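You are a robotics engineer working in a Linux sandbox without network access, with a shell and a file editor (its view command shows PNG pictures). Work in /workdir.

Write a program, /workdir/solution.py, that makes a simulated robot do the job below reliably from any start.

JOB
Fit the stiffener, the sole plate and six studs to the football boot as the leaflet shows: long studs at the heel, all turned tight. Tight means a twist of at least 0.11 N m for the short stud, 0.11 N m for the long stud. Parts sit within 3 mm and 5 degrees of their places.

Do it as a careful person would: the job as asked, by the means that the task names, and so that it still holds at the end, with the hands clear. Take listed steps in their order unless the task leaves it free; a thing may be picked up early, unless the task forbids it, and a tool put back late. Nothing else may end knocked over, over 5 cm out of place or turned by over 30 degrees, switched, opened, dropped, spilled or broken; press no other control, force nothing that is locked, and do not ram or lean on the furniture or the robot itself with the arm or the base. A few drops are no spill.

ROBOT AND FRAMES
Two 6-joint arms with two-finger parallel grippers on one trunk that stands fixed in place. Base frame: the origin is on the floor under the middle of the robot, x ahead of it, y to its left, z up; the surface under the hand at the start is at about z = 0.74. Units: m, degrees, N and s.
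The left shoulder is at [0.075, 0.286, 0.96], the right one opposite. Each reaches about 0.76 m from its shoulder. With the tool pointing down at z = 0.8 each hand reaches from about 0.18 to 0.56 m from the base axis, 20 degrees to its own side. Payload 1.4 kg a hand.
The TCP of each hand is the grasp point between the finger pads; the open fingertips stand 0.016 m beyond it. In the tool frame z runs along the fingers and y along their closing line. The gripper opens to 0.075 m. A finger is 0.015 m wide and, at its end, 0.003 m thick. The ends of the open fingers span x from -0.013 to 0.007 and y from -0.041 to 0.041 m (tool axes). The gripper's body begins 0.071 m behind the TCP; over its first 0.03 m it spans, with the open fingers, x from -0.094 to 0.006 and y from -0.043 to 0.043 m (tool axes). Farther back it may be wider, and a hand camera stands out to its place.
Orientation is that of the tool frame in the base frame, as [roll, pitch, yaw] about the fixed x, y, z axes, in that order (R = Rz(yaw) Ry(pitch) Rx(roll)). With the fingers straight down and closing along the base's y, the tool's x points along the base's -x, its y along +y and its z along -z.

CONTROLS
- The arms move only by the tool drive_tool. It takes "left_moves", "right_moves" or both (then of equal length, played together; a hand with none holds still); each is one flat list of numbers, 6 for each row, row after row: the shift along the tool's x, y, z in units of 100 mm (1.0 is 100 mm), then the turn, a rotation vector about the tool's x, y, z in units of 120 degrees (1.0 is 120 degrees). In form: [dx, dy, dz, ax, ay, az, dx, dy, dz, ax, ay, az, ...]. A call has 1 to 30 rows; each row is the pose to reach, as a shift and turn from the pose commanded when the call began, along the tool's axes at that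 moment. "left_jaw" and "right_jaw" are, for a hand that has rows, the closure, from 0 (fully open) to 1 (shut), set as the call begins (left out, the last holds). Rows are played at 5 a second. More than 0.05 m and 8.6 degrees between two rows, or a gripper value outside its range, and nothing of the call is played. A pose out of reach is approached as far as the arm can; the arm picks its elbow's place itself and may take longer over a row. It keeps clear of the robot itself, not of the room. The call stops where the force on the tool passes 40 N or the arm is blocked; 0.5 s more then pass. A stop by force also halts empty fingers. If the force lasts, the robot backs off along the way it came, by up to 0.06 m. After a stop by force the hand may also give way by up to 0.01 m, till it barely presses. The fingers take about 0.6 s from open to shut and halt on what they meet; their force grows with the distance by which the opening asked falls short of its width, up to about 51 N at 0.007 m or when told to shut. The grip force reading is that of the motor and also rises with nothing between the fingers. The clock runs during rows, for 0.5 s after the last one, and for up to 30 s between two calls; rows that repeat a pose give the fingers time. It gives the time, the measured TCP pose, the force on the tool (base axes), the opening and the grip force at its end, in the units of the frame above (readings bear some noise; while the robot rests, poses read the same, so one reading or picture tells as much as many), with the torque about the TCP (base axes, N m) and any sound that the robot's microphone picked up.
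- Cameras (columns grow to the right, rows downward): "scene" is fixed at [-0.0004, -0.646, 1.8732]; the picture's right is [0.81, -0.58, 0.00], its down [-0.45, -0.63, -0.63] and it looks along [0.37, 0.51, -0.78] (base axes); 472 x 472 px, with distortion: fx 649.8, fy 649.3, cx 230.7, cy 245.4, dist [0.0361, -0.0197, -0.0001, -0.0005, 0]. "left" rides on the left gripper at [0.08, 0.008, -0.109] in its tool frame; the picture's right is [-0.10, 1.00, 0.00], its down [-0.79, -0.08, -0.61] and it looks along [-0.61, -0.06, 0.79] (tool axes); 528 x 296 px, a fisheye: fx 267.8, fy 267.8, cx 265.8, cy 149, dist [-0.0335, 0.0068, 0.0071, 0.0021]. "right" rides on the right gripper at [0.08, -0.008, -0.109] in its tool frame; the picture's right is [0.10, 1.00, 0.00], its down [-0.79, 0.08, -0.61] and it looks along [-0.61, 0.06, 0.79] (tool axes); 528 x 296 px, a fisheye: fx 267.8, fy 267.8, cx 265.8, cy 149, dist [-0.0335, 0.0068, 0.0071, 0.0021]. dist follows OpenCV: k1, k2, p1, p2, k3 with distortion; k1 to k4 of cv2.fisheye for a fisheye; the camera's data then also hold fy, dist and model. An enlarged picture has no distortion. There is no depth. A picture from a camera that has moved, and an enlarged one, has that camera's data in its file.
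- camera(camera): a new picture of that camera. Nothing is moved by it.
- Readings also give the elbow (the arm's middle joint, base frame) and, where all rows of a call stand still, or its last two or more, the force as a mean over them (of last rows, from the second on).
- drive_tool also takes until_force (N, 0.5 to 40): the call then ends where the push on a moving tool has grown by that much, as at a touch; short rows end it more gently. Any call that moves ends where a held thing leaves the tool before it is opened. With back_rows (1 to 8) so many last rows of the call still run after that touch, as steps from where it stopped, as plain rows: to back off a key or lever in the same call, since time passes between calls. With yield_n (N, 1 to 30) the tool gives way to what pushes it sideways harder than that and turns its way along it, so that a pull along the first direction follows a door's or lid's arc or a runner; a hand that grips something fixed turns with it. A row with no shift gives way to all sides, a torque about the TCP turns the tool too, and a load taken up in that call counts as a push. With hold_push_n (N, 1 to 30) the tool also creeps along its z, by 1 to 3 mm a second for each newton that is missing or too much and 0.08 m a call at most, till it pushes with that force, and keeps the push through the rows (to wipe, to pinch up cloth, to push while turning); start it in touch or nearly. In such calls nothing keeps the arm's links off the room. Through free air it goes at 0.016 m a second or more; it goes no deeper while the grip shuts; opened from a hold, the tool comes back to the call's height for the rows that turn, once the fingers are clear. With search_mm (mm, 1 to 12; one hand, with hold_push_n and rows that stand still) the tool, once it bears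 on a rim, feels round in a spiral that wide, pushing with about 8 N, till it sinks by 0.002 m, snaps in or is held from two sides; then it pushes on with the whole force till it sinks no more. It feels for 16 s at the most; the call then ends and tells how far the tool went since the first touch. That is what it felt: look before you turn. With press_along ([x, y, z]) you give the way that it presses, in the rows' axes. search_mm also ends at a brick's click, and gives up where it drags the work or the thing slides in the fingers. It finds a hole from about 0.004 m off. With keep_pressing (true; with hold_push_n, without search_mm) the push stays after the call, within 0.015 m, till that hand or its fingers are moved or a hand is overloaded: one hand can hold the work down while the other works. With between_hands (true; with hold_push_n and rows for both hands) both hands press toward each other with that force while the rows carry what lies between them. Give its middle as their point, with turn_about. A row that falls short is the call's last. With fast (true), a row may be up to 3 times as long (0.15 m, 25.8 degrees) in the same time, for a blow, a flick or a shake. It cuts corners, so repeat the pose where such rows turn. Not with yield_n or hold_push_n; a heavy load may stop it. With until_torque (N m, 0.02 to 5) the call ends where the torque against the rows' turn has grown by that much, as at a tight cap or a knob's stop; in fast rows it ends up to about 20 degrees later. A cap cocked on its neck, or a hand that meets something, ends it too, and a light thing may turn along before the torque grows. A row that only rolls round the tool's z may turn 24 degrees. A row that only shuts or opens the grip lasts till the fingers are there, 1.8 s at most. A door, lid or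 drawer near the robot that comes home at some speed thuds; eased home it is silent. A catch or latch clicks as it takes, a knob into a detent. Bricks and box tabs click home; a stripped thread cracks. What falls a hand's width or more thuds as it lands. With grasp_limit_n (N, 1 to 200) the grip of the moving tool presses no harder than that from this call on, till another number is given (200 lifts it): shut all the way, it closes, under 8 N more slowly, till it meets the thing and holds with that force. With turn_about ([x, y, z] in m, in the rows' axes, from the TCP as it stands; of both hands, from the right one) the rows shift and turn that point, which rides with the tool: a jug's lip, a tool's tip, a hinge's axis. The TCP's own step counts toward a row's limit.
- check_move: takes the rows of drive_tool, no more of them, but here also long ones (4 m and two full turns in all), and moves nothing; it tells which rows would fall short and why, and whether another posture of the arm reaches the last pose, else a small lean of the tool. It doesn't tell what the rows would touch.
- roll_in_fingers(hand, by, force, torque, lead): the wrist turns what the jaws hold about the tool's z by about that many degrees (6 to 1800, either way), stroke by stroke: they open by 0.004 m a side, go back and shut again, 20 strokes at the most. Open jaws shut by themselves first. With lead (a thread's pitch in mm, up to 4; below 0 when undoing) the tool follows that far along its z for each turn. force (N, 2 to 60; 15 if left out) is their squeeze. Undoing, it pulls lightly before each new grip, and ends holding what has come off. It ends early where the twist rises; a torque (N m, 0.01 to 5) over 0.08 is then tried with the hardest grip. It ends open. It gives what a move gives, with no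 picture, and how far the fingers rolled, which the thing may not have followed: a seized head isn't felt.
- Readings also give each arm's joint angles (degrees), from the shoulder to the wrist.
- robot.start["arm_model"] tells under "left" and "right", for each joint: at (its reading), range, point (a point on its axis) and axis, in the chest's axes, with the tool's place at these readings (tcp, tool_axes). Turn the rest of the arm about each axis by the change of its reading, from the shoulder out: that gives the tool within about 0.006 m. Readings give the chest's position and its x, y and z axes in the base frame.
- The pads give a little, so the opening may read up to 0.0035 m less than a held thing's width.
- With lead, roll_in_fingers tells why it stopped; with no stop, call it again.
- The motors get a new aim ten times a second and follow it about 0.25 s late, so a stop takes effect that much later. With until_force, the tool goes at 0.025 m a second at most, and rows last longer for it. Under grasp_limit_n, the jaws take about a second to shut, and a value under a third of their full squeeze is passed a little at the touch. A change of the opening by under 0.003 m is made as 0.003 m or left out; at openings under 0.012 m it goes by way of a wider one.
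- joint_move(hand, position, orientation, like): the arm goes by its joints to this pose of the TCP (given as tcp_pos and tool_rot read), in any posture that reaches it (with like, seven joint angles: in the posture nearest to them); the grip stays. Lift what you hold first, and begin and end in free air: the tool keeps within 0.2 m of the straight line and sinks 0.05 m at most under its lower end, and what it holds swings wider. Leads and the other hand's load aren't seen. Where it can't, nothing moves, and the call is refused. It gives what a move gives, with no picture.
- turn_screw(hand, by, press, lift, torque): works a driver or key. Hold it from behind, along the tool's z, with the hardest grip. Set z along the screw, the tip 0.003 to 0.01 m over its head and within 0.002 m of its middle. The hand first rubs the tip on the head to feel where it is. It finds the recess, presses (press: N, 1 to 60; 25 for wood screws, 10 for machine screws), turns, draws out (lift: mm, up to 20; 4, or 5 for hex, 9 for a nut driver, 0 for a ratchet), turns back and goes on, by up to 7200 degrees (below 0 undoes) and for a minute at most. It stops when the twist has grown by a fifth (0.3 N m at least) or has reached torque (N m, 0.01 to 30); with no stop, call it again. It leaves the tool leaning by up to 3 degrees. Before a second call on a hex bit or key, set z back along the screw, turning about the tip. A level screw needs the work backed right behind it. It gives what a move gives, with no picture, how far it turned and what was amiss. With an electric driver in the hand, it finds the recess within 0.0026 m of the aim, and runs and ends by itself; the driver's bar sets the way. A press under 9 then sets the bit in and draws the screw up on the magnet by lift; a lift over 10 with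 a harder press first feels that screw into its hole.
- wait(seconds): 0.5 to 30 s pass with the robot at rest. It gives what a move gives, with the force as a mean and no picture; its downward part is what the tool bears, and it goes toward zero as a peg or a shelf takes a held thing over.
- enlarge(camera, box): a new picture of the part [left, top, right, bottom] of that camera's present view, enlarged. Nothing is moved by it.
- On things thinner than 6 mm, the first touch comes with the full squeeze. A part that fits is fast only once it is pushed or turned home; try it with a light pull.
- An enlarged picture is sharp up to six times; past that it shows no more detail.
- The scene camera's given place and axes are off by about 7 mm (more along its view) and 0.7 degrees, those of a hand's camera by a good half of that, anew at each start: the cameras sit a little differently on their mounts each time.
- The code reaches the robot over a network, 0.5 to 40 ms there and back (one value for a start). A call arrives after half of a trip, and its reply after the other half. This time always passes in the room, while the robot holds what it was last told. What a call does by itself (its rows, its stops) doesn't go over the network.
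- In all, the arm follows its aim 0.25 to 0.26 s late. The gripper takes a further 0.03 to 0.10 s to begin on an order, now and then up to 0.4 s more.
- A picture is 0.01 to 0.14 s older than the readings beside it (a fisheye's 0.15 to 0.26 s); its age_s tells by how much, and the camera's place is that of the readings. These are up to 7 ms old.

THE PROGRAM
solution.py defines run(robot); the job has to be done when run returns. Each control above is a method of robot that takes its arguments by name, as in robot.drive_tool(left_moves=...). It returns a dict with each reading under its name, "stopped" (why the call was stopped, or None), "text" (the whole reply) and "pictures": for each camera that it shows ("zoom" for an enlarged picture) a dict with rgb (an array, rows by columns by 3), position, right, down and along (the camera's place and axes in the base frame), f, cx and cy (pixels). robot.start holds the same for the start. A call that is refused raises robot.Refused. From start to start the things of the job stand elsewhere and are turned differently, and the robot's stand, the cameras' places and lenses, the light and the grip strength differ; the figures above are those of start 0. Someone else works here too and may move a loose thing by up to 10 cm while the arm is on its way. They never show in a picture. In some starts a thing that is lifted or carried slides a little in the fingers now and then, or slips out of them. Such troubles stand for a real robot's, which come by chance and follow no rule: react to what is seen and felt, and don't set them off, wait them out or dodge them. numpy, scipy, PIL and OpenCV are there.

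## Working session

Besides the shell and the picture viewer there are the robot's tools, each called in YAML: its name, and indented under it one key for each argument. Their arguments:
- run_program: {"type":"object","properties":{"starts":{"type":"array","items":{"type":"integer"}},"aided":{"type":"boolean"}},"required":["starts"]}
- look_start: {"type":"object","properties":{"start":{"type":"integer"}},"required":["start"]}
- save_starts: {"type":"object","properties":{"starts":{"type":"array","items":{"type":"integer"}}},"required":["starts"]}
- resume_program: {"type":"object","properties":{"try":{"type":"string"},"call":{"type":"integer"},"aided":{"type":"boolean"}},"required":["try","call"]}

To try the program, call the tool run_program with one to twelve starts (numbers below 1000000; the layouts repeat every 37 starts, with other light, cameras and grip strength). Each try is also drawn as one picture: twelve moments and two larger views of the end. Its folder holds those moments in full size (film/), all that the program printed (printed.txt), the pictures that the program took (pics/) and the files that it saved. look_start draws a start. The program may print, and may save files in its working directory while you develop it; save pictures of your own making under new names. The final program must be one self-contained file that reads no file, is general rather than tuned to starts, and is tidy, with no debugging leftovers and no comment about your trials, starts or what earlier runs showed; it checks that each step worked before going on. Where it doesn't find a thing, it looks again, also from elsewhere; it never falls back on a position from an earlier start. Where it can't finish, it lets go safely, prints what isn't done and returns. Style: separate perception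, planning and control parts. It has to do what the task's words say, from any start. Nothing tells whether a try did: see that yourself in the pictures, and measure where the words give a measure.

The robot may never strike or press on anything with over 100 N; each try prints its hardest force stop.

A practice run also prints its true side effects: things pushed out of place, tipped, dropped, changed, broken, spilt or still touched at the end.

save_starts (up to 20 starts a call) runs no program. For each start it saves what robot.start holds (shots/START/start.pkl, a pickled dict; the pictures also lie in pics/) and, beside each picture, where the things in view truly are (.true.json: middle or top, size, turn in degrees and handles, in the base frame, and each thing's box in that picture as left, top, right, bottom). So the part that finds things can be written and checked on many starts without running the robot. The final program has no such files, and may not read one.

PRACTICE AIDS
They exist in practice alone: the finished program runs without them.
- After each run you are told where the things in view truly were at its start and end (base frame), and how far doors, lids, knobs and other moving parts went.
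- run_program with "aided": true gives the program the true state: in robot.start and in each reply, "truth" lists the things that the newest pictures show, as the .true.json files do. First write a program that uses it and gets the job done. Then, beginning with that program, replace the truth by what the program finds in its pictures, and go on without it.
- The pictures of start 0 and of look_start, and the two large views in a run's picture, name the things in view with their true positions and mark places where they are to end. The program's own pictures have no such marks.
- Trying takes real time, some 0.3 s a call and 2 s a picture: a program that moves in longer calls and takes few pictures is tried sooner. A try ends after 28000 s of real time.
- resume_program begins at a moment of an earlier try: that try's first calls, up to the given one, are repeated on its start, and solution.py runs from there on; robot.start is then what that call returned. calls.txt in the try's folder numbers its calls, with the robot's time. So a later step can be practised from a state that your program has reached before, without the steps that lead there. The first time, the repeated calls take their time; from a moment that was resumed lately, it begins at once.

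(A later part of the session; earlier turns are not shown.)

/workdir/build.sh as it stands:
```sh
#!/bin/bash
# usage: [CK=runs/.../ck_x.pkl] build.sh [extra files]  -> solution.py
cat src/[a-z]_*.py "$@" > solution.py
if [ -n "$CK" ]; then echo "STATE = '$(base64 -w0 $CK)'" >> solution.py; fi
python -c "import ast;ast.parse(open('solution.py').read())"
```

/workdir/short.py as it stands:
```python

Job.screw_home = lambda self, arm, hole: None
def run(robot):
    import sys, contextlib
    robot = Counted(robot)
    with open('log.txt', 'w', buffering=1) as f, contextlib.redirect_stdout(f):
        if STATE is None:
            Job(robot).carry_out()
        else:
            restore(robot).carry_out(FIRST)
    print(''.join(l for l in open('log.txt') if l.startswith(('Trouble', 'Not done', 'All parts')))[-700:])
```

```bash
cd /workdir && ./build.sh dbg.py short.py && tail -5 solution.py
```

```text
        if STATE is None:
            Job(robot).carry_out()
        else:
            restore(robot).carry_out(FIRST)
    print(''.join(l for l in open('log.txt') if l.startswith(('Trouble', 'Not done', 'All parts')))[-700:])
```

run_program:
  starts: [308,312,311,317,319,409,410,411]

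```text
start 308: the program ran to its end; ended at 569 s after 441 calls; force stops 0; side effects: none; picture: runs/055_start308/film.png
truly, at the start (base frame, m): stiffener middle [0.565, 0.259, 0.746], turned -120.0 degrees; sole plate middle [0.411, 0.323, 0.746], turned -67.0 degrees; short stud middle [0.493, -0.219, 0.763], turned -84.0 degrees; short stud middle [0.504, -0.318, 0.763], turned -84.0 degrees; short stud middle [0.543, -0.213, 0.763], turned -84.0 degrees; short stud middle [0.548, -0.263, 0.763], turned -84.0 degrees; long stud middle [0.498, -0.268, 0.765], turned -84.0 degrees; long stud middle [0.553, -0.313, 0.765], turned -84.0 degrees
truly, at the end (base frame, m): stiffener middle [0.53, 0.032, 0.869], turned 90.0 degrees; sole plate middle [0.531, 0.0, 0.871], turned -90.0 degrees; short stud middle [0.557, -0.088, 0.879], turned -83.0 degrees; short stud middle [0.558, -0.034, 0.879], turned -78.0 degrees; short stud middle [0.502, -0.034, 0.879], turned -134.0 degrees; short stud middle [0.51, -0.088, 0.879], turned -79.0 degrees; long stud middle [0.549, 0.1, 0.881], turned -65.0 degrees; long stud middle [0.511, 0.1, 0.881], turned -63.0 degrees; stud block middle [0.521, -0.266, 0.749], turned -84.0 degrees
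All parts are fitted and tight.

start 312: the program ran to its end; ended at 636 s after 508 calls; force stops 0; side effects: none; picture: runs/055_start312/film.png
truly, at the start (base frame, m): stiffener middle [0.671, 0.322, 0.746], turned -74.0 degrees; sole plate middle [0.375, 0.257, 0.746], turned -79.0 degrees; short stud middle [0.335, -0.134, 0.763], turned -56.0 degrees; short stud middle [0.391, -0.217, 0.763], turned -56.0 degrees; short stud middle [0.377, -0.106, 0.763], turned -56.0 degrees; short stud middle [0.404, -0.147, 0.763], turned -56.0 degrees; long stud middle [0.363, -0.175, 0.765], turned -56.0 degrees; long stud middle [0.432, -0.189, 0.765], turned -56.0 degrees; stud block middle [0.384, -0.161, 0.749], turned -56.0 degrees
truly, at the end (base frame, m): stiffener middle [0.531, 0.032, 0.869], turned -90.0 degrees; sole plate middle [0.531, 0.0, 0.871], turned -90.0 degrees; short stud middle [0.557, -0.088, 0.879], turned -83.0 degrees; short stud middle [0.558, -0.034, 0.879], turned -77.0 degrees; short stud middle [0.51, -0.088, 0.879], turned -80.0 degrees; short stud middle [0.502, -0.034, 0.879], turned -74.0 degrees; long stud middle [0.549, 0.1, 0.881], turned -6.0 degrees; long stud middle [0.511, 0.1, 0.881], turned -65.0 degrees; stud block middle [0.383, -0.161, 0.749], turned -56.0 degrees
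Trouble: the left camera doesn't see the boot where it should be.
All parts are fitted and tight.

start 311: the program ran to its end; ended at 622 s after 494 calls; force stops 0; side effects: none; picture: runs/055_start311/film.png
truly, at the start (base frame, m): stiffener middle [0.63, 0.25, 0.746], turned -114.0 degrees; sole plate middle [0.397, 0.293, 0.746], turned -64.0 degrees; short stud middle [0.371, -0.135, 0.763], turned -69.0 degrees; short stud middle [0.406, -0.229, 0.763], turned -69.0 degrees; short stud middle [0.418, -0.118, 0.763], turned -69.0 degrees; short stud middle [0.435, -0.165, 0.763], turned -69.0 degrees; long stud middle [0.388, -0.182, 0.765], turned -69.0 degrees; long stud middle [0.453, -0.211, 0.765], turned -69.0 degrees; stud block middle [0.412, -0.173, 0.749], turned -69.0 degrees
truly, at the end (base frame, m): stiffener middle [0.53, 0.032, 0.869], turned 90.0 degrees; sole plate middle [0.531, -0.001, 0.871], turned -90.0 degrees; short stud middle [0.557, -0.088, 0.879], turned -141.0 degrees; short stud middle [0.558, -0.034, 0.879], turned -76.0 degrees; short stud middle [0.502, -0.034, 0.879], turned -73.0 degrees; short stud middle [0.51, -0.088, 0.879], turned -78.0 degrees; long stud middle [0.549, 0.1, 0.881], turned -64.0 degrees; long stud middle [0.511, 0.1, 0.881], turned -62.0 degrees; stud block middle [0.412, -0.173, 0.749], turned -69.0 degrees
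All parts are fitted and tight.

start 317: the program ran to its end; ended at 558 s after 427 calls; force stops 0; side effects: none; picture: runs/055_start317/film.png
truly, at the start (base frame, m): stiffener middle [0.563, 0.313, 0.746], turned -108.0 degrees; sole plate middle [0.432, 0.203, 0.746], turned -103.0 degrees; short stud middle [0.368, -0.184, 0.763], turned -63.0 degrees; short stud middle [0.414, -0.273, 0.763], turned -63.0 degrees; short stud middle [0.413, -0.161, 0.763], turned -63.0 degrees; short stud middle [0.436, -0.206, 0.763], turned -63.0 degrees; long stud middle [0.391, -0.229, 0.765], turned -63.0 degrees; long stud middle [0.459, -0.25, 0.765], turned -63.0 degrees; stud block middle [0.413, -0.217, 0.749], turned -63.0 degrees
truly, at the end (base frame, m): stiffener middle [0.531, 0.031, 0.869], turned 90.0 degrees; sole plate middle [0.531, 0.0, 0.871], turned -90.0 degrees; short stud middle [0.557, -0.088, 0.879], turned -83.0 degrees; short stud middle [0.558, -0.034, 0.879], turned -79.0 degrees; short stud middle [0.51, -0.088, 0.879], turned -81.0 degrees; short stud middle [0.502, -0.034, 0.879], turned -75.0 degrees; long stud middle [0.549, 0.1, 0.881], turned -66.0 degrees; long stud middle [0.511, 0.1, 0.881], turned -64.0 degrees; stud block middle [0.413, -0.217, 0.749], turned -62.0 degrees
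All parts are fitted and tight.

start 319: the program ran to its end; ended at 615 s after 482 calls; force stops 0; side effects: none; picture: runs/055_start319/film.png
truly, at the start (base frame, m): stiffener middle [0.642, 0.217, 0.746], turned -72.0 degrees; sole plate middle [0.424, 0.234, 0.746], turned -114.0 degrees; short stud middle [0.489, -0.255, 0.763], turned -81.0 degrees; short stud middle [0.504, -0.354, 0.763], turned -81.0 degrees; short stud middle [0.538, -0.248, 0.763], turned -81.0 degrees; short stud middle [0.546, -0.297, 0.763], turned -81.0 degrees; long stud middle [0.496, -0.305, 0.765], turned -81.0 degrees; long stud middle [0.553, -0.347, 0.765], turned -81.0 degrees
truly, at the end (base frame, m): stiffener middle [0.53, 0.032, 0.869], turned -90.0 degrees; sole plate middle [0.531, 0.0, 0.871], turned -90.0 degrees; short stud middle [0.557, -0.088, 0.879], turned -82.0 degrees; short stud middle [0.558, -0.034, 0.879], turned -78.0 degrees; short stud middle [0.51, -0.088, 0.879], turned -81.0 degrees; short stud middle [0.502, -0.034, 0.879], turned -75.0 degrees; long stud middle [0.549, 0.1, 0.881], turned -66.0 degrees; long stud middle [0.511, 0.1, 0.881], turned -65.0 degrees; stud block middle [0.519, -0.301, 0.749], turned -81.0 degrees
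All parts are fitted and tight.

start 409: the program ran to its end; ended at 574 s after 438 calls; force stops 0; side effects: none; picture: runs/055_start409/film.png
truly, at the start (base frame, m): stiffener middle [0.572, 0.264, 0.746], turned -93.0 degrees; sole plate middle [0.428, 0.278, 0.746], turned -82.0 degrees; short stud middle [0.43, -0.228, 0.763], turned -78.0 degrees; short stud middle [0.45, -0.326, 0.763], turned -78.0 degrees; short stud middle [0.479, -0.218, 0.763], turned -78.0 degrees; short stud middle [0.489, -0.267, 0.763], turned -78.0 degrees; long stud middle [0.44, -0.277, 0.765], turned -78.0 degrees; long stud middle [0.499, -0.316, 0.765], turned -78.0 degrees; stud block middle [0.464, -0.272, 0.749], turned -78.0 degrees
truly, at the end (base frame, m): stiffener middle [0.531, 0.032, 0.869], turned -90.0 degrees; sole plate middle [0.531, 0.0, 0.871], turned -90.0 degrees; short stud middle [0.557, -0.088, 0.879], turned -83.0 degrees; short stud middle [0.558, -0.034, 0.879], turned -78.0 degrees; short stud middle [0.51, -0.088, 0.879], turned -81.0 degrees; short stud middle [0.502, -0.034, 0.879], turned -75.0 degrees; long stud middle [0.549, 0.1, 0.881], turned -66.0 degrees; long stud middle [0.511, 0.1, 0.881], turned -63.0 degrees; stud block middle [0.464, -0.272, 0.749], turned -78.0 degrees
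All parts are fitted and tight.

start 410: the program ran to its end; ended at 594 s after 448 calls; force stops 0; side effects: none; picture: runs/055_start410/film.png
truly, at the start (base frame, m): stiffener middle [0.665, 0.186, 0.746], turned -79.0 degrees; sole plate middle [0.412, 0.257, 0.746], turned -75.0 degrees; short stud middle [0.355, -0.231, 0.763], turned -63.0 degrees; short stud middle [0.4, -0.32, 0.763], turned -63.0 degrees; short stud middle [0.399, -0.208, 0.763], turned -63.0 degrees; short stud middle [0.422, -0.253, 0.763], turned -63.0 degrees; long stud middle [0.377, -0.276, 0.765], turned -63.0 degrees; long stud middle [0.445, -0.298, 0.765], turned -63.0 degrees; stud block middle [0.4, -0.264, 0.749], turned -63.0 degrees
truly, at the end (base frame, m): stiffener middle [0.531, 0.032, 0.869], turned -90.0 degrees; sole plate middle [0.531, 0.0, 0.871], turned -90.0 degrees; short stud middle [0.557, -0.088, 0.879], turned -21.0 degrees; short stud middle [0.558, -0.034, 0.879], turned -17.0 degrees; short stud middle [0.51, -0.088, 0.879], turned -80.0 degrees; short stud middle [0.502, -0.034, 0.879], turned -74.0 degrees; long stud middle [0.549, 0.1, 0.881], turned -6.0 degrees; long stud middle [0.511, 0.1, 0.881], turned -65.0 degrees; stud block middle [0.399, -0.264, 0.749], turned -63.0 degrees
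All parts are fitted and tight.

start 411: the program ran to its end; ended at 636 s after 482 calls; force stops 0; side effects: none; picture: runs/055_start411/film.png
truly, at the start (base frame, m): stiffener middle [0.556, 0.262, 0.746], turned -128.0 degrees; sole plate middle [0.397, 0.315, 0.746], turned -92.0 degrees; short stud middle [0.507, -0.187, 0.763], turned -118.0 degrees; short stud middle [0.46, -0.276, 0.763], turned -118.0 degrees; short stud middle [0.551, -0.211, 0.763], turned -118.0 degrees; short stud middle [0.527, -0.255, 0.763], turned -118.0 degrees; long stud middle [0.483, -0.231, 0.765], turned -118.0 degrees; long stud middle [0.504, -0.299, 0.765], turned -118.0 degrees; stud block middle [0.505, -0.243, 0.749], turned -118.0 degrees
truly, at the end (base frame, m): stiffener middle [0.53, 0.032, 0.869], turned -90.0 degrees; sole plate middle [0.53, 0.0, 0.871], turned -90.0 degrees; short stud middle [0.558, -0.034, 0.879], turned 164.0 degrees; short stud middle [0.557, -0.088, 0.879], turned -81.0 degrees; short stud middle [0.502, -0.034, 0.879], turned -133.0 degrees; short stud middle [0.51, -0.088, 0.879], turned -79.0 degrees; long stud middle [0.549, 0.1, 0.881], turned -125.0 degrees; long stud middle [0.511, 0.1, 0.881], turned -122.0 degrees; stud block middle [0.504, -0.243, 0.749], turned -118.0 degrees
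Trouble: the left camera doesn't see the stiffener where it should be.
All parts are fitted and tight.
```

```bash
cd /workdir && for s in 312 411; do echo == $s; grep -n -B22 -A16 "^Trouble" runs/055_start$s/log.txt | cut -c1-200; done
```

```text
== 312
27-CHECKPOINT step1 77
28-   78   80   o045 l spot stiffener [679.72 320.31 738.48] yaw 106.0 tilt 0.5 1.00 112
29-   82   82   o046 l stiffener [680.26 317.49 736.99] yaw 105.9 tilt 0.4 1.00 117
30-   98   90   o047 l stiffener [679.53 321.55 736.96] yaw 106.2 tilt 0.4 0.99 116
31-  104   94   o048 l stiffener [679.92 321.34 736.93] yaw 106.2 tilt 0.4 1.00 114
32-  106   95 gap 0.0105
33-  108   97   o049 l stiffener [682.52 318.   773.  ] yaw -42.8 tilt 1.0 0.96 109
34-  108   97 hold (4.9 0.3 0.1 | 0.9 -0.3 0.8)
35-  113  101   o051 r boot [545.98   6.21 862.76] yaw -89.8 tilt 0.3 0.94 296
36-  119  103   o052 l stiffener [544.18  27.44 891.14] yaw -89.9 tilt 2.2 0.89 101
37-  119  103 hold (1.5 -0.2 -0.2 | -0.7 0.1 -0.6)
38-  130  110   o053 r stiffener [546.07  37.09 869.46] yaw -90.0 tilt 1.8 0.94 91
39-  130  111   o054 l stiffener [539.77  29.9  868.36] yaw -89.9 tilt 2.2 0.95 107
40-  130  113   o056 l boot [538.45  -3.55 862.28] yaw -90.2 tilt 0.2 0.75 256
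41-  130  113    sightings ['(1.2 -0.6 1.7 | -0.4 0.1 -0.3)', '(-1.4 0.3 1.1 | 0.4 0.6 0.2)']
42-  130  113 lay (0.4 1.2 8.0 | 1.7 -0.4 0.3)
43-  134  115 pressed
44-  134  116   o057 r stiffener [548.95  39.68 859.08] yaw -89.2 tilt 1.0 0.94 87
45-  134  117   o058 l stiffener [538.32  27.68 861.29] yaw -89.7 tilt 0.4 0.94 118
46-  134  119   o060 l boot [538.22  -4.53 864.3 ] yaw -90.2 tilt 0.8 0.35 107
47-  134  121   o062 l boot [538.12   2.66 863.78] yaw -90.3 tilt 0.1 0.50 162
48-  134  123   o064 l boot [537.96   5.47 864.22] yaw -90.3 tilt 0.3 0.49 164
49:Trouble: the left camera doesn't see the boot where it should be.
50-                ~~~~^^
51-  File "solution.py", line 1696, in look
52-    where = self.sight_laying(thing, boot, seat @ inverse(goal @ held) @ part, part)
53-  File "solution.py", line 1676, in sight_laying
54-    below = self.sight(left, BOOT, level(below[:3, 3], yaw_of(left.boot)), STANDING_FAST, 4, 0,
55-                       [solid.moved(seen.pose) for solid in (FLANGE, RIB)])
56-  File "solution.py", line 1545, in sight
57-    raise Trouble("the %s camera doesn't see the %s where it should be" % (arm.side, thing.name))
58-
59-  134  123 snapshot o065 0.0105 0.0751
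60-  146  131   o066 l stiffener [329.2  372.04 991.43] yaw 15.1 tilt 40.4 0.96 109
61-  146  131 hold (-0.8 -0.0 -0.1 | 0.2 0.3 -0.2)
62-  151  135   o068 r boot [546.07   5.33 862.4 ] yaw -89.9 tilt 0.1 0.95 299
63-  159  138   o069 l stiffener [544.5   29.42 891.78] yaw -89.8 tilt 2.7 0.87 98
64-  159  138 hold (-0.1 -0.1 -0.1 | -0.5 0.2 -0.4)
65-  171  145   o070 r stiffener [546.03  34.8  868.64] yaw -89.8 tilt 1.6 0.94 91
== 411
10-   30   32   o018 l calibrate [529.38   2.72 863.3 ] yaw -89.1 tilt 0.5 0.77 222
11-   33   35   o020 l calibrate [530.33   1.63 863.25] yaw -89.5 tilt 0.1 0.92 343
12-   35   38   o022 l calibrate [529.56   2.   863.29] yaw -89.3 tilt 0.1 0.83 246
13-   35   38 calibration [-0.12  0.1  -0.14  0.33  1.04  1.13  0.11  0.03  0.    0.46  0.39  0.51  0.12  0.01  0.    0.03  0.12  0.15 -3.96  1.24 -4.72 -0.   -0.03 -0.42 -3.9   3.89 -1.39 -0.68] misf
14-   41   42 fingers 1.0
15-   45   46   o024 r spot boot [536.65   0.5  868.89] yaw -90.7 tilt 2.6 0.80 291
16-   48   49   o026 r calibrate [531.85   4.3  869.09] yaw -90.9 tilt 2.4 0.91 295
17-   50   52   o028 r calibrate [523.31   2.53 860.35] yaw -90.8 tilt 0.8 1.00 417
18-   54   55   o030 r calibrate [516.45   1.53 864.23] yaw -88.7 tilt 0.7 0.94 261
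19-   56   58   o032 r calibrate [518.09   3.91 865.39] yaw -90.1 tilt 0.3 0.93 239
20-   59   61   o034 r calibrate [518.4    2.9  865.41] yaw -89.8 tilt 0.3 0.98 399
21-   62   64   o036 r calibrate [519.05   3.45 864.89] yaw -89.6 tilt 0.0 0.97 358
22-   64   67   o038 r calibrate [521.33   1.92 864.89] yaw -89.9 tilt 0.2 0.96 321
23-   66   70   o040 r calibrate [522.33   4.36 866.13] yaw -89.8 tilt 0.2 0.97 353
24-   69   73   o042 r calibrate [521.22   5.1  864.46] yaw -89.7 tilt 0.0 0.94 278
25-   71   76   o044 r calibrate [521.48   4.58 864.58] yaw -89.7 tilt 0.2 0.95 330
26-   71   76 calibration [ -0.45   0.07   0.01   1.93   2.28  -0.64   0.08   0.04   0.05   0.12   0.43   0.48   0.12   0.01   0.01   0.06   0.16   0.07   3.91  -3.34   1.25  -0.01  -0.03  -0.27   0.1
27-CHECKPOINT step1 77
28-   78   80   o045 l spot stiffener [554.57 267.04 741.11] yaw 51.6 tilt 1.6 0.99 112
29-   83   82   o046 l stiffener [535.86 265.97 741.13] yaw 51.6 tilt 1.6 0.00 0
30-   83   83   o047 l stiffener [531.64 257.16 741.15] yaw 55.8 tilt 1.6 0.00 0
31-   83   84   o048 l stiffener [529.22 253.37 741.08] yaw 55.7 tilt 1.6 0.00 0
32:Trouble: the left camera doesn't see the stiffener where it should be.
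33-  File "solution.py", line 1735, in fit_stiffener
34-    self.take(arm, STIFFENER, part, grasp)
35-    ~~~~~~~~~^^^^^^^^^^^^^^^^^^^^^^^^^^^^^
36-  File "solution.py", line 1608, in take
37-    part = self.sight(arm, thing, part, LYING, 14, 4).pose
38-           ~~~~~~~~~~^^^^^^^^^^^^^^^^^^^^^^^^^^^^^^^^
39-  File "solution.py", line 1545, in sight
40-    raise Trouble("the %s camera doesn't see the %s where it should be" % (arm.side, thing.name))
41-
42-   83   84 snapshot o049 0.0391 0.075
43-   93   94   o050 l spot stiffener [487.29 199.98 738.56] yaw 62.7 tilt 0.4 0.16 18
44-   95   97   o051 l spot stiffener [492.35 197.24 739.54] yaw 53.1 tilt 0.4 1.00 113
45-  102   99   o052 l stiffener [491.44 196.5  738.5 ] yaw 53.7 tilt 0.1 1.00 115
46-  113  106   o053 l stiffener [491.09 196.31 738.35] yaw 53.4 tilt 0.1 1.00 108
47-  115  107 gap 0.0107
48-  117  109   o054 l stiffener [492.31 191.75 777.53] yaw -94.9 tilt 2.0 0.98 94
```

```bash
cd /workdir && for d in runs/055*; do echo == $d; grep -E " hold |spot" $d/log.txt | cut -c1-140; done
```

```text
== runs/055_start308
    9    8   o002 l spot boot [528.29  -6.89 861.3 ] yaw -93.0 tilt 1.2 0.79 293
   47   46   o024 r spot boot [522.44 -10.82 850.85] yaw -91.9 tilt 2.2 0.81 299
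   82   80   o045 l spot stiffener [560.69 253.05 741.41] yaw 58.8 tilt 1.8 0.80 90
   83   83   o046 l spot stiffener [550.67 258.9  739.82] yaw 59.4 tilt 0.1 0.42 45
   86   86   o047 l spot stiffener [561.4  251.81 737.87] yaw 59.2 tilt 0.5 1.00 77
  109  100 hold (1.5 0.2 -0.4 | 0.8 -0.3 -0.2)
  123  107 hold (-1.2 0.1 0.5 | 0.0 0.1 0.3)
  149  139   o072 l spot sole plate [407.82 317.05 738.35] yaw -67.3 tilt 0.3 0.99 327
  163  151 hold (-0.1 0.1 -0.0 | -0.1 0.0 0.1)
  174  158 hold (0.0 -0.0 -0.0 | 0.0 0.0 -0.0)
  193  176   o089 r spot stud block [ 531.07 -268.06  736.97] yaw 96.2 tilt 0.6 1.00 133
== runs/055_start311
    9    8   o002 l spot boot [525.13  20.85 845.39] yaw -90.6 tilt 4.6 0.86 309
   45   46   o024 r spot boot [539.5   11.58 877.78] yaw -90.6 tilt 4.1 0.76 269
   79   80   o045 l spot stiffener [643.42 246.25 737.12] yaw 65.0 tilt 0.5 1.00 76
   95   90   o047 l spot stiffener [611.01 256.71 737.93] yaw 43.8 tilt 0.6 1.00 113
  117  105 hold (1.8 0.7 -0.4 | -0.4 -0.3 -0.6)
  131  112 hold (-0.5 -0.0 0.2 | 0.6 0.1 0.4)
  164  152   o076 l spot sole plate [412.69 289.73 738.39] yaw -64.0 tilt 0.4 1.00 340
  181  169 hold (-0.1 0.1 0.0 | -0.0 -0.0 0.2)
  190  176 hold (0.0 0.0 -0.1 | -0.1 0.0 -0.0)
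  214  196   o095 r spot stud block [ 399.04 -171.18  741.7 ] yaw 111.0 tilt 0.3 0.97 129
== runs/055_start312
    9    8   o002 l spot boot [522.43   8.74 851.27] yaw -91.9 tilt 3.0 0.83 313
   45   46   o024 r spot boot [521.58 -24.21 843.91] yaw -89.8 tilt 4.9 0.71 263
   78   80   o045 l spot stiffener [679.72 320.31 738.48] yaw 106.0 tilt 0.5 1.00 112
  108   97 hold (4.9 0.3 0.1 | 0.9 -0.3 0.8)
  119  103 hold (1.5 -0.2 -0.2 | -0.7 0.1 -0.6)
  146  131 hold (-0.8 -0.0 -0.1 | 0.2 0.3 -0.2)
  159  138 hold (-0.1 -0.1 -0.1 | -0.5 0.2 -0.4)
  196  174   o087 l spot sole plate [384.7  255.75 739.17] yaw -79.9 tilt 0.2 1.00 317
  211  190 hold (-0.9 0.0 0.0 | -0.0 0.0 -0.2)
  220  197 hold (-0.0 0.0 -0.0 | -0.1 0.0 -0.0)
  255  229   o110 r spot stud block [ 399.59 -157.95  738.46] yaw 124.2 tilt 1.0 0.98 131
== runs/055_start317
   10    8   o002 l spot boot [526.57  -8.83 863.1 ] yaw -91.0 tilt 1.2 0.88 326
   46   46   o024 r spot boot [516.09 -13.33 845.13] yaw -91.6 tilt 3.6 0.72 282
   79   80   o045 l spot stiffener [561.51 315.77 737.37] yaw 71.8 tilt 0.4 1.00 113
  108   97 hold (0.1 0.1 -0.0 | 0.6 -0.2 0.0)
  124  104 hold (-0.5 0.1 0.2 | 0.2 0.2 0.0)
  146  131   o066 l spot sole plate [430.52 205.72 738.7 ] yaw -102.7 tilt 0.2 1.00 297
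  165  147 hold (-1.2 -0.3 -0.0 | -0.1 0.0 -0.3)
  174  154 hold (-0.0 -0.0 -0.0 | -0.0 -0.0 -0.0)
  198  174   o083 r spot stud block [ 428.53 -221.57  738.  ] yaw 117.3 tilt 0.9 1.00 133
== runs/055_start319
    8    8   o002 l spot boot [536.09   9.94 860.69] yaw -90.3 tilt 3.8 0.84 307
   44   46   o024 r spot boot [514.45 -11.41 845.37] yaw -91.2 tilt 4.0 0.73 267
   76   80   o045 l spot stiffener [646.66 209.12 736.97] yaw 107.2 tilt 0.6 1.00 113
  109  100 hold (1.0 -0.2 -0.0 | 2.6 -0.1 0.9)
  119  106 hold (-0.6 0.1 0.2 | 0.2 0.2 -0.3)
  147  143   o074 l spot sole plate [428.66 228.13 739.97] yaw -114.3 tilt 0.3 0.99 299
  169  161 hold (0.6 0.1 0.1 | 0.0 0.0 -0.1)
  179  168 hold (0.0 0.0 -0.0 | -0.1 -0.0 0.0)
  194  184   o093 r spot stud block [ 534.48 -305.39  738.23] yaw 98.6 tilt 0.8 0.98 123
== runs/055_start409
    9    8   o002 l spot boot [521.1  -11.6  863.02] yaw -91.7 tilt 2.1 0.92 339
   44   46   o024 r spot boot [518.58  -9.35 848.46] yaw -92.2 tilt 2.7 0.70 267
   77   80   o045 l spot stiffener [567.59 269.19 738.68] yaw 86.5 tilt 0.4 1.00 113
  105   97 hold (1.0 0.7 0.1 | 2.0 -0.0 0.5)
  116  103 hold (0.3 0.0 0.1 | -0.0 -0.0 -0.2)
  141  130   o066 l spot sole plate [424.89 283.31 740.26] yaw -82.0 tilt 0.3 1.00 306
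  155  143 hold (-0.1 0.1 0.0 | -0.0 0.0 0.2)
  165  150 hold (-0.0 -0.1 -0.0 | -0.1 -0.0 -0.0)
  212  191   o089 r spot stud block [ 472.76 -277.19  738.65] yaw 101.2 tilt 0.7 1.00 133
== runs/055_start410
    8    8   o002 l spot boot [539.95  -8.53 877.28] yaw -89.1 tilt 3.4 0.89 321
   44   46   o024 r spot boot [526.98  -3.78 858.59] yaw -91.1 tilt 0.4 0.76 287
   77   80   o045 l spot stiffener [649.4  186.25 737.05] yaw 100.7 tilt 0.7 1.00 77
   97   93 hold (2.9 0.3 0.0 | 3.0 -0.3 0.7)
  107   99 hold (-0.6 -0.0 0.3 | -1.5 0.3 -0.5)
  140  139   o073 l spot sole plate [398.29 255.47 741.31] yaw -75.6 tilt 0.2 0.99 325
  155  152 hold (0.3 0.0 0.1 | -0.0 -0.0 0.0)
  164  159 hold (-0.0 -0.0 -0.0 | -0.1 -0.0 -0.0)
  202  190   o094 r spot stud block [ 404.9  -265.31  738.24] yaw 117.2 tilt 1.1 1.00 128
== runs/055_start411
    9    8   o002 l spot boot [525.44  -1.4  860.72] yaw -88.7 tilt 1.1 0.86 326
   45   46   o024 r spot boot [536.65   0.5  868.89] yaw -90.7 tilt 2.6 0.80 291
   78   80   o045 l spot stiffener [554.57 267.04 741.11] yaw 51.6 tilt 1.6 0.99 112
   93   94   o050 l spot stiffener [487.29 199.98 738.56] yaw 62.7 tilt 0.4 0.16 18
   95   97   o051 l spot stiffener [492.35 197.24 739.54] yaw 53.1 tilt 0.4 1.00 113
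  117  109 hold (4.3 0.5 0.1 | 1.9 -0.2 0.8)
  127  115 hold (0.5 -0.0 -0.1 | -0.7 -0.0 -0.4)
  152  142   o071 l spot sole plate [396.34 318.13 739.92] yaw -91.6 tilt 0.1 0.98 297
  169  157 hold (0.7 0.2 0.1 | -0.1 -0.1 0.1)
  180  165 hold (-0.1 -0.6 -1.8 | -4.2 0.5 0.2)
  232  206   o096 r spot stud block [ 496.89 -240.23  737.83] yaw 62.5 tilt 0.4 1.00 133
```

```bash
cd /workdir && python mkfinal.py && cp solution.py final_056.py && grep -n -E "open\(|pickle|truth|imwrite|log\(\"|note\(" solution.py
```

```text
undefined set()
unused top set()
unused in Solid []
unused in View []
unused in Trouble []
unused in Calibration []
unused in Stopped []
unused in Arm []
unused in Wrench []
unused in Job []
unused attrs set()
long [] lines 1996
```

run_program:
  starts: [500,501,502,503,504,505,506,507,508,509,510,516]

```text
start 500: the program ran to its end; ended at 2342 s after 940 calls; force stops 0; side effects: none; picture: runs/056_start500/film.png
truly, at the start (base frame, m): stiffener middle [0.597, 0.203, 0.746], turned -78.0 degrees; sole plate middle [0.426, 0.332, 0.746], turned -109.0 degrees; short stud middle [0.371, -0.141, 0.763], turned -76.0 degrees; short stud middle [0.396, -0.237, 0.763], turned -76.0 degrees; short stud middle [0.42, -0.128, 0.763], turned -76.0 degrees; short stud middle [0.432, -0.177, 0.763], turned -76.0 degrees; long stud middle [0.384, -0.189, 0.765], turned -76.0 degrees; long stud middle [0.444, -0.225, 0.765], turned -76.0 degrees; stud block middle [0.408, -0.183, 0.749], turned -76.0 degrees
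truly, at the end (base frame, m): stiffener middle [0.53, 0.032, 0.869], turned -90.0 degrees; sole plate middle [0.531, -0.001, 0.871], turned -90.0 degrees; short stud middle [0.558, -0.034, 0.875], turned 84.0 degrees; short stud middle [0.557, -0.088, 0.875], turned 89.0 degrees; short stud middle [0.502, -0.034, 0.875], turned 81.0 degrees; short stud middle [0.51, -0.088, 0.875], turned 78.0 degrees; long stud middle [0.549, 0.1, 0.877], turned 86.0 degrees; long stud middle [0.511, 0.1, 0.877], turned 91.0 degrees; stud block middle [0.408, -0.183, 0.749], turned -76.0 degrees
All parts are fitted and tight.

start 501: the program ran to its end; ended at 2535 s after 1100 calls; force stops 0; side effects: none; picture: runs/056_start501/film.png
truly, at the start (base frame, m): stiffener middle [0.597, 0.186, 0.746], turned -106.0 degrees; sole plate middle [0.452, 0.31, 0.746], turned -68.0 degrees; short stud middle [0.421, -0.276, 0.763], turned -60.0 degrees; short stud middle [0.471, -0.362, 0.763], turned -60.0 degrees; short stud middle [0.464, -0.25, 0.763], turned -60.0 degrees; short stud middle [0.489, -0.294, 0.763], turned -60.0 degrees; long stud middle [0.446, -0.319, 0.765], turned -60.0 degrees; long stud middle [0.515, -0.337, 0.765], turned -60.0 degrees; stud block middle [0.468, -0.306, 0.749], turned -60.0 degrees
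truly, at the end (base frame, m): stiffener middle [0.53, 0.032, 0.869], turned -90.0 degrees; sole plate middle [0.53, 0.001, 0.871], turned -90.0 degrees; short stud middle [0.557, -0.088, 0.875], turned 148.0 degrees; short stud middle [0.51, -0.088, 0.875], turned 132.0 degrees; short stud middle [0.558, -0.034, 0.875], turned 75.0 degrees; short stud middle [0.502, -0.034, 0.875], turned 138.0 degrees; long stud middle [0.549, 0.1, 0.877], turned 147.0 degrees; long stud middle [0.511, 0.1, 0.877], turned 150.0 degrees; stud block middle [0.467, -0.306, 0.749], turned -60.0 degrees
Trouble: the left arm was stopped (stopped in row 6 (left hand): the held thing left the tool; the commanded pose is now the measured one).
All parts are fitted and tight.

start 502: the program ran to its end; ended at 2304 s after 927 calls; force stops 0; side effects: none; picture: runs/056_start502/film.png
truly, at the start (base frame, m): stiffener middle [0.563, 0.313, 0.746], turned -108.0 degrees; sole plate middle [0.432, 0.203, 0.746], turned -103.0 degrees; short stud middle [0.368, -0.184, 0.763], turned -63.0 degrees; short stud middle [0.414, -0.273, 0.763], turned -63.0 degrees; short stud middle [0.413, -0.161, 0.763], turned -63.0 degrees; short stud middle [0.436, -0.206, 0.763], turned -63.0 degrees; long stud middle [0.391, -0.229, 0.765], turned -63.0 degrees; long stud middle [0.459, -0.25, 0.765], turned -63.0 degrees; stud block middle [0.413, -0.217, 0.749], turned -63.0 degrees
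truly, at the end (base frame, m): stiffener middle [0.53, 0.032, 0.869], turned 90.0 degrees; sole plate middle [0.53, -0.001, 0.871], turned -90.0 degrees; short stud middle [0.557, -0.088, 0.875], turned 86.0 degrees; short stud middle [0.558, -0.034, 0.875], turned 82.0 degrees; short stud middle [0.51, -0.088, 0.875], turned 74.0 degrees; short stud middle [0.502, -0.034, 0.875], turned 78.0 degrees; long stud middle [0.549, 0.1, 0.877], turned 86.0 degrees; long stud middle [0.511, 0.1, 0.877], turned 143.0 degrees; stud block middle [0.413, -0.217, 0.749], turned -63.0 degrees
Trouble: the left camera doesn't see the stiffener where it should be.
All parts are fitted and tight.

start 503: the program ran to its end; ended at 2428 s after 1033 calls; force stops 0; side effects: none; picture: runs/056_start503/film.png
truly, at the start (base frame, m): stiffener middle [0.648, 0.287, 0.746], turned -105.0 degrees; sole plate middle [0.492, 0.318, 0.746], turned -80.0 degrees; short stud middle [0.409, -0.267, 0.763], turned -60.0 degrees; short stud middle [0.459, -0.354, 0.763], turned -60.0 degrees; short stud middle [0.452, -0.242, 0.763], turned -60.0 degrees; short stud middle [0.477, -0.285, 0.763], turned -60.0 degrees; long stud middle [0.434, -0.31, 0.765], turned -60.0 degrees; long stud middle [0.503, -0.328, 0.765], turned -60.0 degrees; stud block middle [0.456, -0.298, 0.749], turned -60.0 degrees
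truly, at the end (base frame, m): stiffener middle [0.53, 0.032, 0.869], turned 90.0 degrees; sole plate middle [0.53, -0.001, 0.871], turned -90.0 degrees; short stud middle [0.557, -0.088, 0.875], turned 89.0 degrees; short stud middle [0.51, -0.088, 0.875], turned 137.0 degrees; short stud middle [0.558, -0.034, 0.875], turned 81.0 degrees; short stud middle [0.502, -0.034, 0.875], turned 139.0 degrees; long stud middle [0.549, 0.1, 0.877], turned 146.0 degrees; long stud middle [0.511, 0.1, 0.877], turned 149.0 degrees; stud block middle [0.455, -0.298, 0.749], turned -60.0 degrees
Trouble: the stiffener has left its seat.
All parts are fitted and tight.

start 504: the program ran to its end; ended at 2327 s after 954 calls; force stops 0; side effects: none; picture: runs/056_start504/film.png
truly, at the start (base frame, m): stiffener middle [0.642, 0.217, 0.746], turned -72.0 degrees; sole plate middle [0.424, 0.234, 0.746], turned -114.0 degrees; short stud middle [0.489, -0.255, 0.763], turned -81.0 degrees; short stud middle [0.504, -0.354, 0.763], turned -81.0 degrees; short stud middle [0.538, -0.248, 0.763], turned -81.0 degrees; short stud middle [0.546, -0.297, 0.763], turned -81.0 degrees; long stud middle [0.496, -0.305, 0.765], turned -81.0 degrees; long stud middle [0.553, -0.347, 0.765], turned -81.0 degrees
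truly, at the end (base frame, m): stiffener middle [0.53, 0.031, 0.869], turned -90.0 degrees; sole plate middle [0.53, -0.001, 0.871], turned -90.0 degrees; short stud middle [0.557, -0.088, 0.875], turned 89.0 degrees; short stud middle [0.558, -0.034, 0.875], turned 79.0 degrees; short stud middle [0.51, -0.088, 0.875], turned 74.0 degrees; short stud middle [0.502, -0.034, 0.875], turned 80.0 degrees; long stud middle [0.549, 0.1, 0.877], turned 88.0 degrees; long stud middle [0.511, 0.1, 0.877], turned 89.0 degrees; stud block middle [0.52, -0.3, 0.749], turned -81.0 degrees
All parts are fitted and tight.

start 505: the program ran to its end; ended at 2484 s after 1025 calls; force stops 0; side effects: none; picture: runs/056_start505/film.png
truly, at the start (base frame, m): stiffener middle [0.699, 0.304, 0.746], turned -117.0 degrees; sole plate middle [0.458, 0.272, 0.746], turned -103.0 degrees; short stud middle [0.439, -0.26, 0.763], turned -58.0 degrees; short stud middle [0.492, -0.345, 0.763], turned -58.0 degrees; short stud middle [0.481, -0.234, 0.763], turned -58.0 degrees; short stud middle [0.508, -0.276, 0.763], turned -58.0 degrees; long stud middle [0.465, -0.303, 0.765], turned -58.0 degrees; long stud middle [0.534, -0.318, 0.765], turned -58.0 degrees; stud block middle [0.487, -0.289, 0.749], turned -58.0 degrees
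truly, at the end (base frame, m): stiffener middle [0.53, 0.032, 0.869], turned 90.0 degrees; sole plate middle [0.531, 0.0, 0.871], turned -90.0 degrees; short stud middle [0.557, -0.088, 0.875], turned 149.0 degrees; short stud middle [0.51, -0.088, 0.875], turned 137.0 degrees; short stud middle [0.558, -0.034, 0.875], turned 84.0 degrees; short stud middle [0.502, -0.034, 0.875], turned 142.0 degrees; long stud middle [0.549, 0.1, 0.877], turned 150.0 degrees; long stud middle [0.511, 0.1, 0.877], turned 145.0 degrees; stud block middle [0.486, -0.29, 0.749], turned -58.0 degrees
All parts are fitted and tight.

start 506: the program ran to its end; ended at 2419 s after 975 calls; force stops 0; side effects: none; picture: runs/056_start506/film.png
truly, at the start (base frame, m): stiffener middle [0.736, 0.27, 0.746], turned -101.0 degrees; sole plate middle [0.506, 0.331, 0.746], turned -89.0 degrees; short stud middle [0.509, -0.222, 0.763], turned -70.0 degrees; short stud middle [0.544, -0.316, 0.763], turned -70.0 degrees; short stud middle [0.556, -0.205, 0.763], turned -70.0 degrees; short stud middle [0.573, -0.252, 0.763], turned -70.0 degrees; long stud middle [0.526, -0.269, 0.765], turned -70.0 degrees; long stud middle [0.591, -0.299, 0.765], turned -70.0 degrees
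truly, at the end (base frame, m): stiffener middle [0.531, 0.031, 0.869], turned 90.0 degrees; sole plate middle [0.53, -0.001, 0.871], turned -90.0 degrees; short stud middle [0.557, -0.088, 0.875], turned 88.0 degrees; short stud middle [0.558, -0.034, 0.875], turned 76.0 degrees; short stud middle [0.51, -0.088, 0.875], turned 18.0 degrees; short stud middle [0.502, -0.034, 0.875], turned 80.0 degrees; long stud middle [0.549, 0.1, 0.877], turned 86.0 degrees; long stud middle [0.511, 0.1, 0.877], turned 91.0 degrees; stud block middle [0.548, -0.261, 0.749], turned -70.0 degrees
All parts are fitted and tight.

start 507: the program ran to its end; ended at 2652 s after 1173 calls; force stops 0; side effects: none; picture: runs/056_start507/film.png
truly, at the start (base frame, m): stiffener middle [0.555, 0.275, 0.746], turned -109.0 degrees; sole plate middle [0.425, 0.299, 0.746], turned -105.0 degrees; short stud middle [0.422, -0.23, 0.763], turned -123.0 degrees; short stud middle [0.367, -0.314, 0.763], turned -123.0 degrees; short stud middle [0.464, -0.258, 0.763], turned -123.0 degrees; short stud middle [0.436, -0.3, 0.763], turned -123.0 degrees; long stud middle [0.394, -0.272, 0.765], turned -123.0 degrees; long stud middle [0.409, -0.341, 0.765], turned -123.0 degrees; stud block middle [0.415, -0.286, 0.749], turned -123.0 degrees
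truly, at the end (base frame, m): stiffener middle [0.53, 0.032, 0.869], turned 90.0 degrees; sole plate middle [0.531, 0.0, 0.871], turned -90.0 degrees; short stud middle [0.558, -0.034, 0.875], turned 23.0 degrees; short stud middle [0.557, -0.088, 0.875], turned 87.0 degrees; short stud middle [0.502, -0.034, 0.875], turned 20.0 degrees; short stud middle [0.51, -0.088, 0.875], turned 74.0 degrees; long stud middle [0.549, 0.1, 0.877], turned 85.0 degrees; long stud middle [0.511, 0.1, 0.877], turned 90.0 degrees; stud block middle [0.415, -0.286, 0.749], turned -124.0 degrees
Trouble: the stiffener has left its seat.
Trouble: the stiffener has left its seat.
All parts are fitted and tight.

start 508: the program ran to its end; ended at 2231 s after 872 calls; force stops 0; side effects: none; picture: runs/056_start508/film.png
truly, at the start (base frame, m): stiffener middle [0.523, 0.22, 0.746], turned -98.0 degrees; sole plate middle [0.412, 0.314, 0.746], turned -97.0 degrees; short stud middle [0.407, -0.183, 0.763], turned -56.0 degrees; short stud middle [0.463, -0.266, 0.763], turned -56.0 degrees; short stud middle [0.449, -0.155, 0.763], turned -56.0 degrees; short stud middle [0.477, -0.196, 0.763], turned -56.0 degrees; long stud middle [0.435, -0.224, 0.765], turned -56.0 degrees; long stud middle [0.505, -0.238, 0.765], turned -56.0 degrees; stud block middle [0.456, -0.21, 0.749], turned -56.0 degrees
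truly, at the end (base frame, m): stiffener middle [0.53, 0.032, 0.869], turned -90.0 degrees; sole plate middle [0.53, -0.001, 0.871], turned -90.0 degrees; short stud middle [0.557, -0.088, 0.875], turned 89.0 degrees; short stud middle [0.558, -0.034, 0.875], turned 141.0 degrees; short stud middle [0.51, -0.088, 0.875], turned 75.0 degrees; short stud middle [0.502, -0.034, 0.875], turned 81.0 degrees; long stud middle [0.549, 0.1, 0.877], turned 88.0 degrees; long stud middle [0.511, 0.1, 0.877], turned 92.0 degrees; stud block middle [0.455, -0.211, 0.749], turned -57.0 degrees
All parts are fitted and tight.

start 509: the program ran to its end; ended at 2418 s after 941 calls; force stops 0; side effects: none; picture: runs/056_start509/film.png
truly, at the start (base frame, m): stiffener middle [0.58, 0.29, 0.746], turned -76.0 degrees; sole plate middle [0.39, 0.186, 0.746], turned -70.0 degrees; short stud middle [0.399, -0.171, 0.763], turned -53.0 degrees; short stud middle [0.459, -0.25, 0.763], turned -53.0 degrees; short stud middle [0.438, -0.14, 0.763], turned -53.0 degrees; short stud middle [0.469, -0.18, 0.763], turned -53.0 degrees; long stud middle [0.429, -0.211, 0.765], turned -53.0 degrees; long stud middle [0.499, -0.22, 0.765], turned -53.0 degrees; stud block middle [0.449, -0.195, 0.749], turned -53.0 degrees
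truly, at the end (base frame, m): stiffener middle [0.53, 0.032, 0.869], turned -90.0 degrees; sole plate middle [0.53, 0.0, 0.871], turned -90.0 degrees; short stud middle [0.557, -0.088, 0.875], turned 77.0 degrees; short stud middle [0.558, -0.034, 0.875], turned 141.0 degrees; short stud middle [0.51, -0.088, 0.875], turned 134.0 degrees; short stud middle [0.502, -0.034, 0.875], turned 18.0 degrees; long stud middle [0.549, 0.1, 0.877], turned 89.0 degrees; long stud middle [0.511, 0.1, 0.877], turned 84.0 degrees; stud block middle [0.448, -0.196, 0.749], turned -53.0 degrees
Trouble: the left camera doesn't see the stiffener where it should be.
All parts are fitted and tight.

start 510: the program ran to its end; ended at 2304 s after 932 calls; force stops 0; side effects: none; picture: runs/056_start510/film.png
truly, at the start (base frame, m): stiffener middle [0.642, 0.295, 0.746], turned -124.0 degrees; sole plate middle [0.483, 0.286, 0.746], turned -82.0 degrees; short stud middle [0.347, -0.125, 0.763], turned -53.0 degrees; short stud middle [0.408, -0.205, 0.763], turned -53.0 degrees; short stud middle [0.387, -0.095, 0.763], turned -53.0 degrees; short stud middle [0.417, -0.135, 0.763], turned -53.0 degrees; long stud middle [0.377, -0.165, 0.765], turned -53.0 degrees; long stud middle [0.448, -0.174, 0.765], turned -53.0 degrees; stud block middle [0.397, -0.15, 0.749], turned -53.0 degrees
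truly, at the end (base frame, m): stiffener middle [0.531, 0.031, 0.869], turned 90.0 degrees; sole plate middle [0.531, -0.001, 0.871], turned -90.0 degrees; short stud middle [0.557, -0.088, 0.875], turned 34.0 degrees; short stud middle [0.558, -0.034, 0.875], turned 85.0 degrees; short stud middle [0.51, -0.088, 0.875], turned 80.0 degrees; short stud middle [0.502, -0.034, 0.875], turned 87.0 degrees; long stud middle [0.549, 0.1, 0.877], turned 92.0 degrees; long stud middle [0.511, 0.1, 0.877], turned 89.0 degrees; stud block middle [0.397, -0.15, 0.749], turned -52.0 degrees
Trouble: the left arm was stopped (stopped in row 6 (left hand): the held thing left the tool; the commanded pose is now the measured one).
All parts are fitted and tight.

start 516: the program ran to its end; ended at 2336 s after 971 calls; force stops 0; side effects: none; picture: runs/056_start516/film.png
truly, at the start (base frame, m): stiffener middle [0.665, 0.306, 0.746], turned -78.0 degrees; sole plate middle [0.448, 0.287, 0.746], turned -71.0 degrees; short stud middle [0.491, -0.259, 0.763], turned -57.0 degrees; short stud middle [0.546, -0.342, 0.763], turned -57.0 degrees; short stud middle [0.533, -0.231, 0.763], turned -57.0 degrees; short stud middle [0.56, -0.273, 0.763], turned -57.0 degrees; long stud middle [0.519, -0.301, 0.765], turned -57.0 degrees; long stud middle [0.588, -0.315, 0.765], turned -57.0 degrees; stud block middle [0.54, -0.287, 0.749], turned -57.0 degrees
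truly, at the end (base frame, m): stiffener middle [0.53, 0.032, 0.869], turned -90.0 degrees; sole plate middle [0.53, -0.001, 0.871], turned -90.0 degrees; short stud middle [0.557, -0.088, 0.875], turned 148.0 degrees; short stud middle [0.51, -0.088, 0.875], turned 134.0 degrees; short stud middle [0.558, -0.034, 0.875], turned 79.0 degrees; short stud middle [0.502, -0.034, 0.875], turned 146.0 degrees; long stud middle [0.549, 0.1, 0.877], turned 145.0 degrees; long stud middle [0.511, 0.1, 0.877], turned 154.0 degrees; stud block middle [0.538, -0.287, 0.749], turned -57.0 degrees
All parts are fitted and tight.
```

View /workdir/runs/056_start501/film.png

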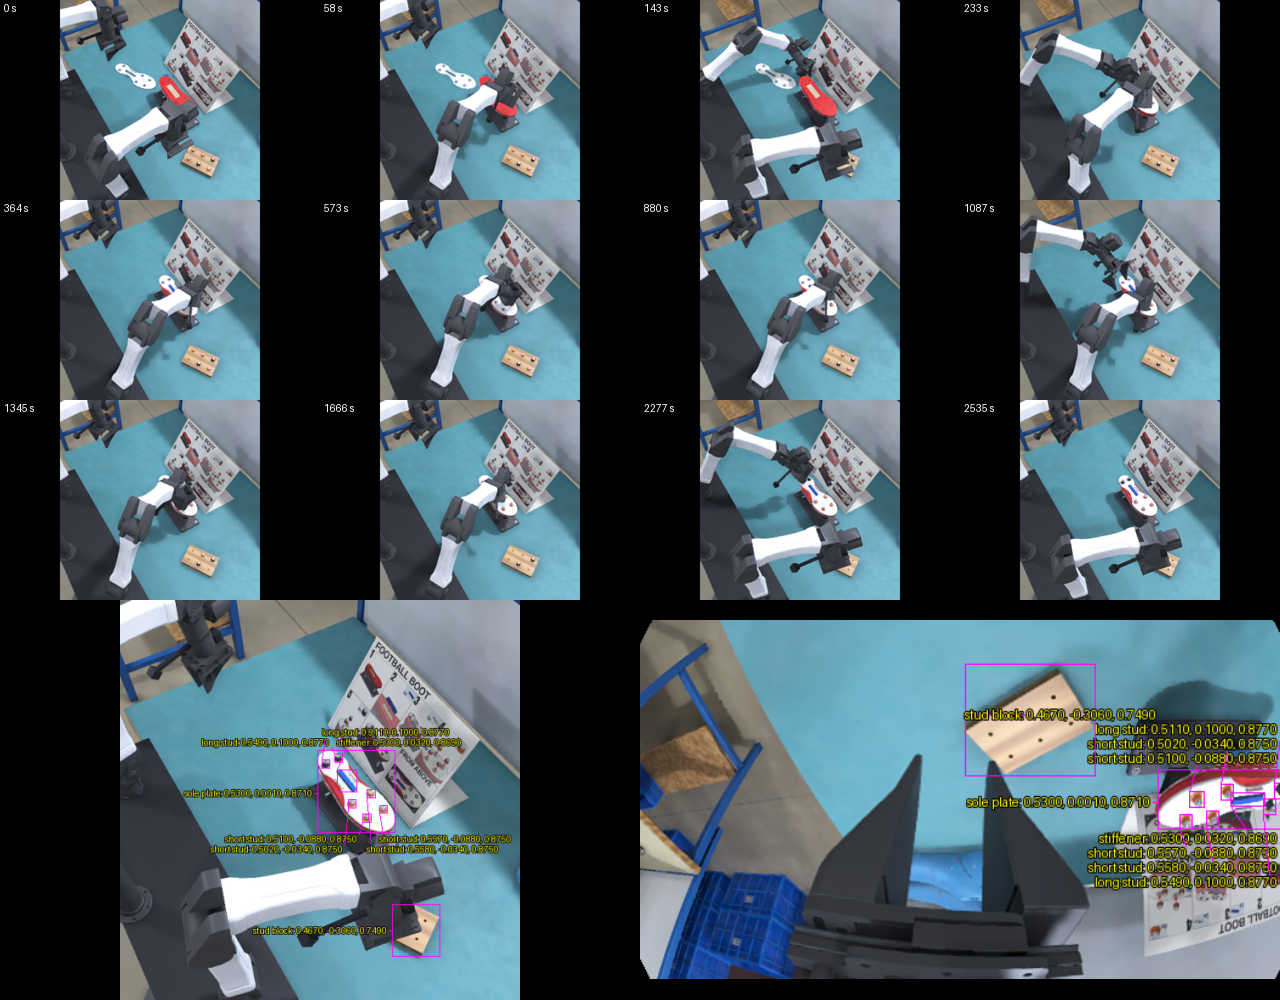

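```bash
cd /workdir && ls runs/056_start501 && head -5 runs/056_start501/calls.txt | cut -c1-200; for s in 501 510; do echo == $s; grep -n -i -B4 -A3 "joint_move" runs/056_start$s/calls.txt | cut -c1-140 | head -30; done; grep -il -E "thud|crack" runs/056*/calls.txt runs/056*/printed.txt; ls runs/056_start501/pics | head -20; ls runs/056_start501/pics | wc -l
```

```text
calls.txt
film
film.png
pics
printed.txt
solution.py
1 1.9 s drive_tool
2 3.9 s drive_tool
3 3.9 s enlarge
4 3.9 s enlarge
5 7.7 s drive_tool
== 501
78-78 74.4 s drive_tool
79-79 74.4 s camera
80-80 74.6 s enlarge
81-81 79.8 s drive_tool
82:82 80.5 s joint_move
83-83 82.0 s drive_tool
84-84 82.0 s enlarge
85-85 84.2 s drive_tool
--
98-98 104.2 s drive_tool
99-99 104.2 s enlarge
100-100 106.2 s drive_tool
101-101 108.3 s drive_tool
102:102 109.0 s joint_move
103:103 109.7 s joint_move
104-104 110.8 s drive_tool
105-105 111.9 s drive_tool
106-106 113.2 s drive_tool
--
298-298 364.4 s drive_tool
299-299 369.5 s drive_tool
300-300 373.2 s drive_tool
301-301 377.3 s drive_tool
302:302 378.0 s joint_move
303:303 378.7 s joint_move
304-304 380.4 s drive_tool
305-305 381.5 s drive_tool
306-306 382.6 s drive_tool
--
367-367 605.8 s drive_tool
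== 510
168-168 184.3 s enlarge
169-169 184.3 s enlarge
170-170 186.2 s drive_tool
171-171 188.3 s drive_tool
172:172 189.0 s joint_move
173:173 189.7 s joint_move
174-174 190.8 s drive_tool
175-175 191.9 s drive_tool
176-176 193.2 s drive_tool
--
365-365 612.6 s drive_tool
366-366 618.7 s drive_tool
367-367 622.2 s drive_tool
368-368 628.9 s drive_tool
369:369 629.6 s joint_move
370:370 630.3 s joint_move
371-371 632.0 s drive_tool
372-372 633.2 s drive_tool
373-373 634.3 s drive_tool
--
475-475 949.0 s drive_tool
476-476 956.4 s drive_tool
477-477 960.5 s drive_tool
478-478 966.5 s drive_tool
479:479 967.2 s joint_move
480:480 967.9 s joint_move
481-481 969.6 s drive_tool
482-482 970.7 s drive_tool
483-483 971.8 s drive_tool
--
000_left.json
000_left.png
000_right.json
000_right.png
000_scene.json
000_scene.png
003_zoom.json
003_zoom.png
004_zoom.json
004_zoom.png
007_left.json
007_left.png
008_zoom.json
008_zoom.png
009_zoom.json
009_zoom.png
011_zoom.json
011_zoom.png
012_zoom.json
012_zoom.png
554
```

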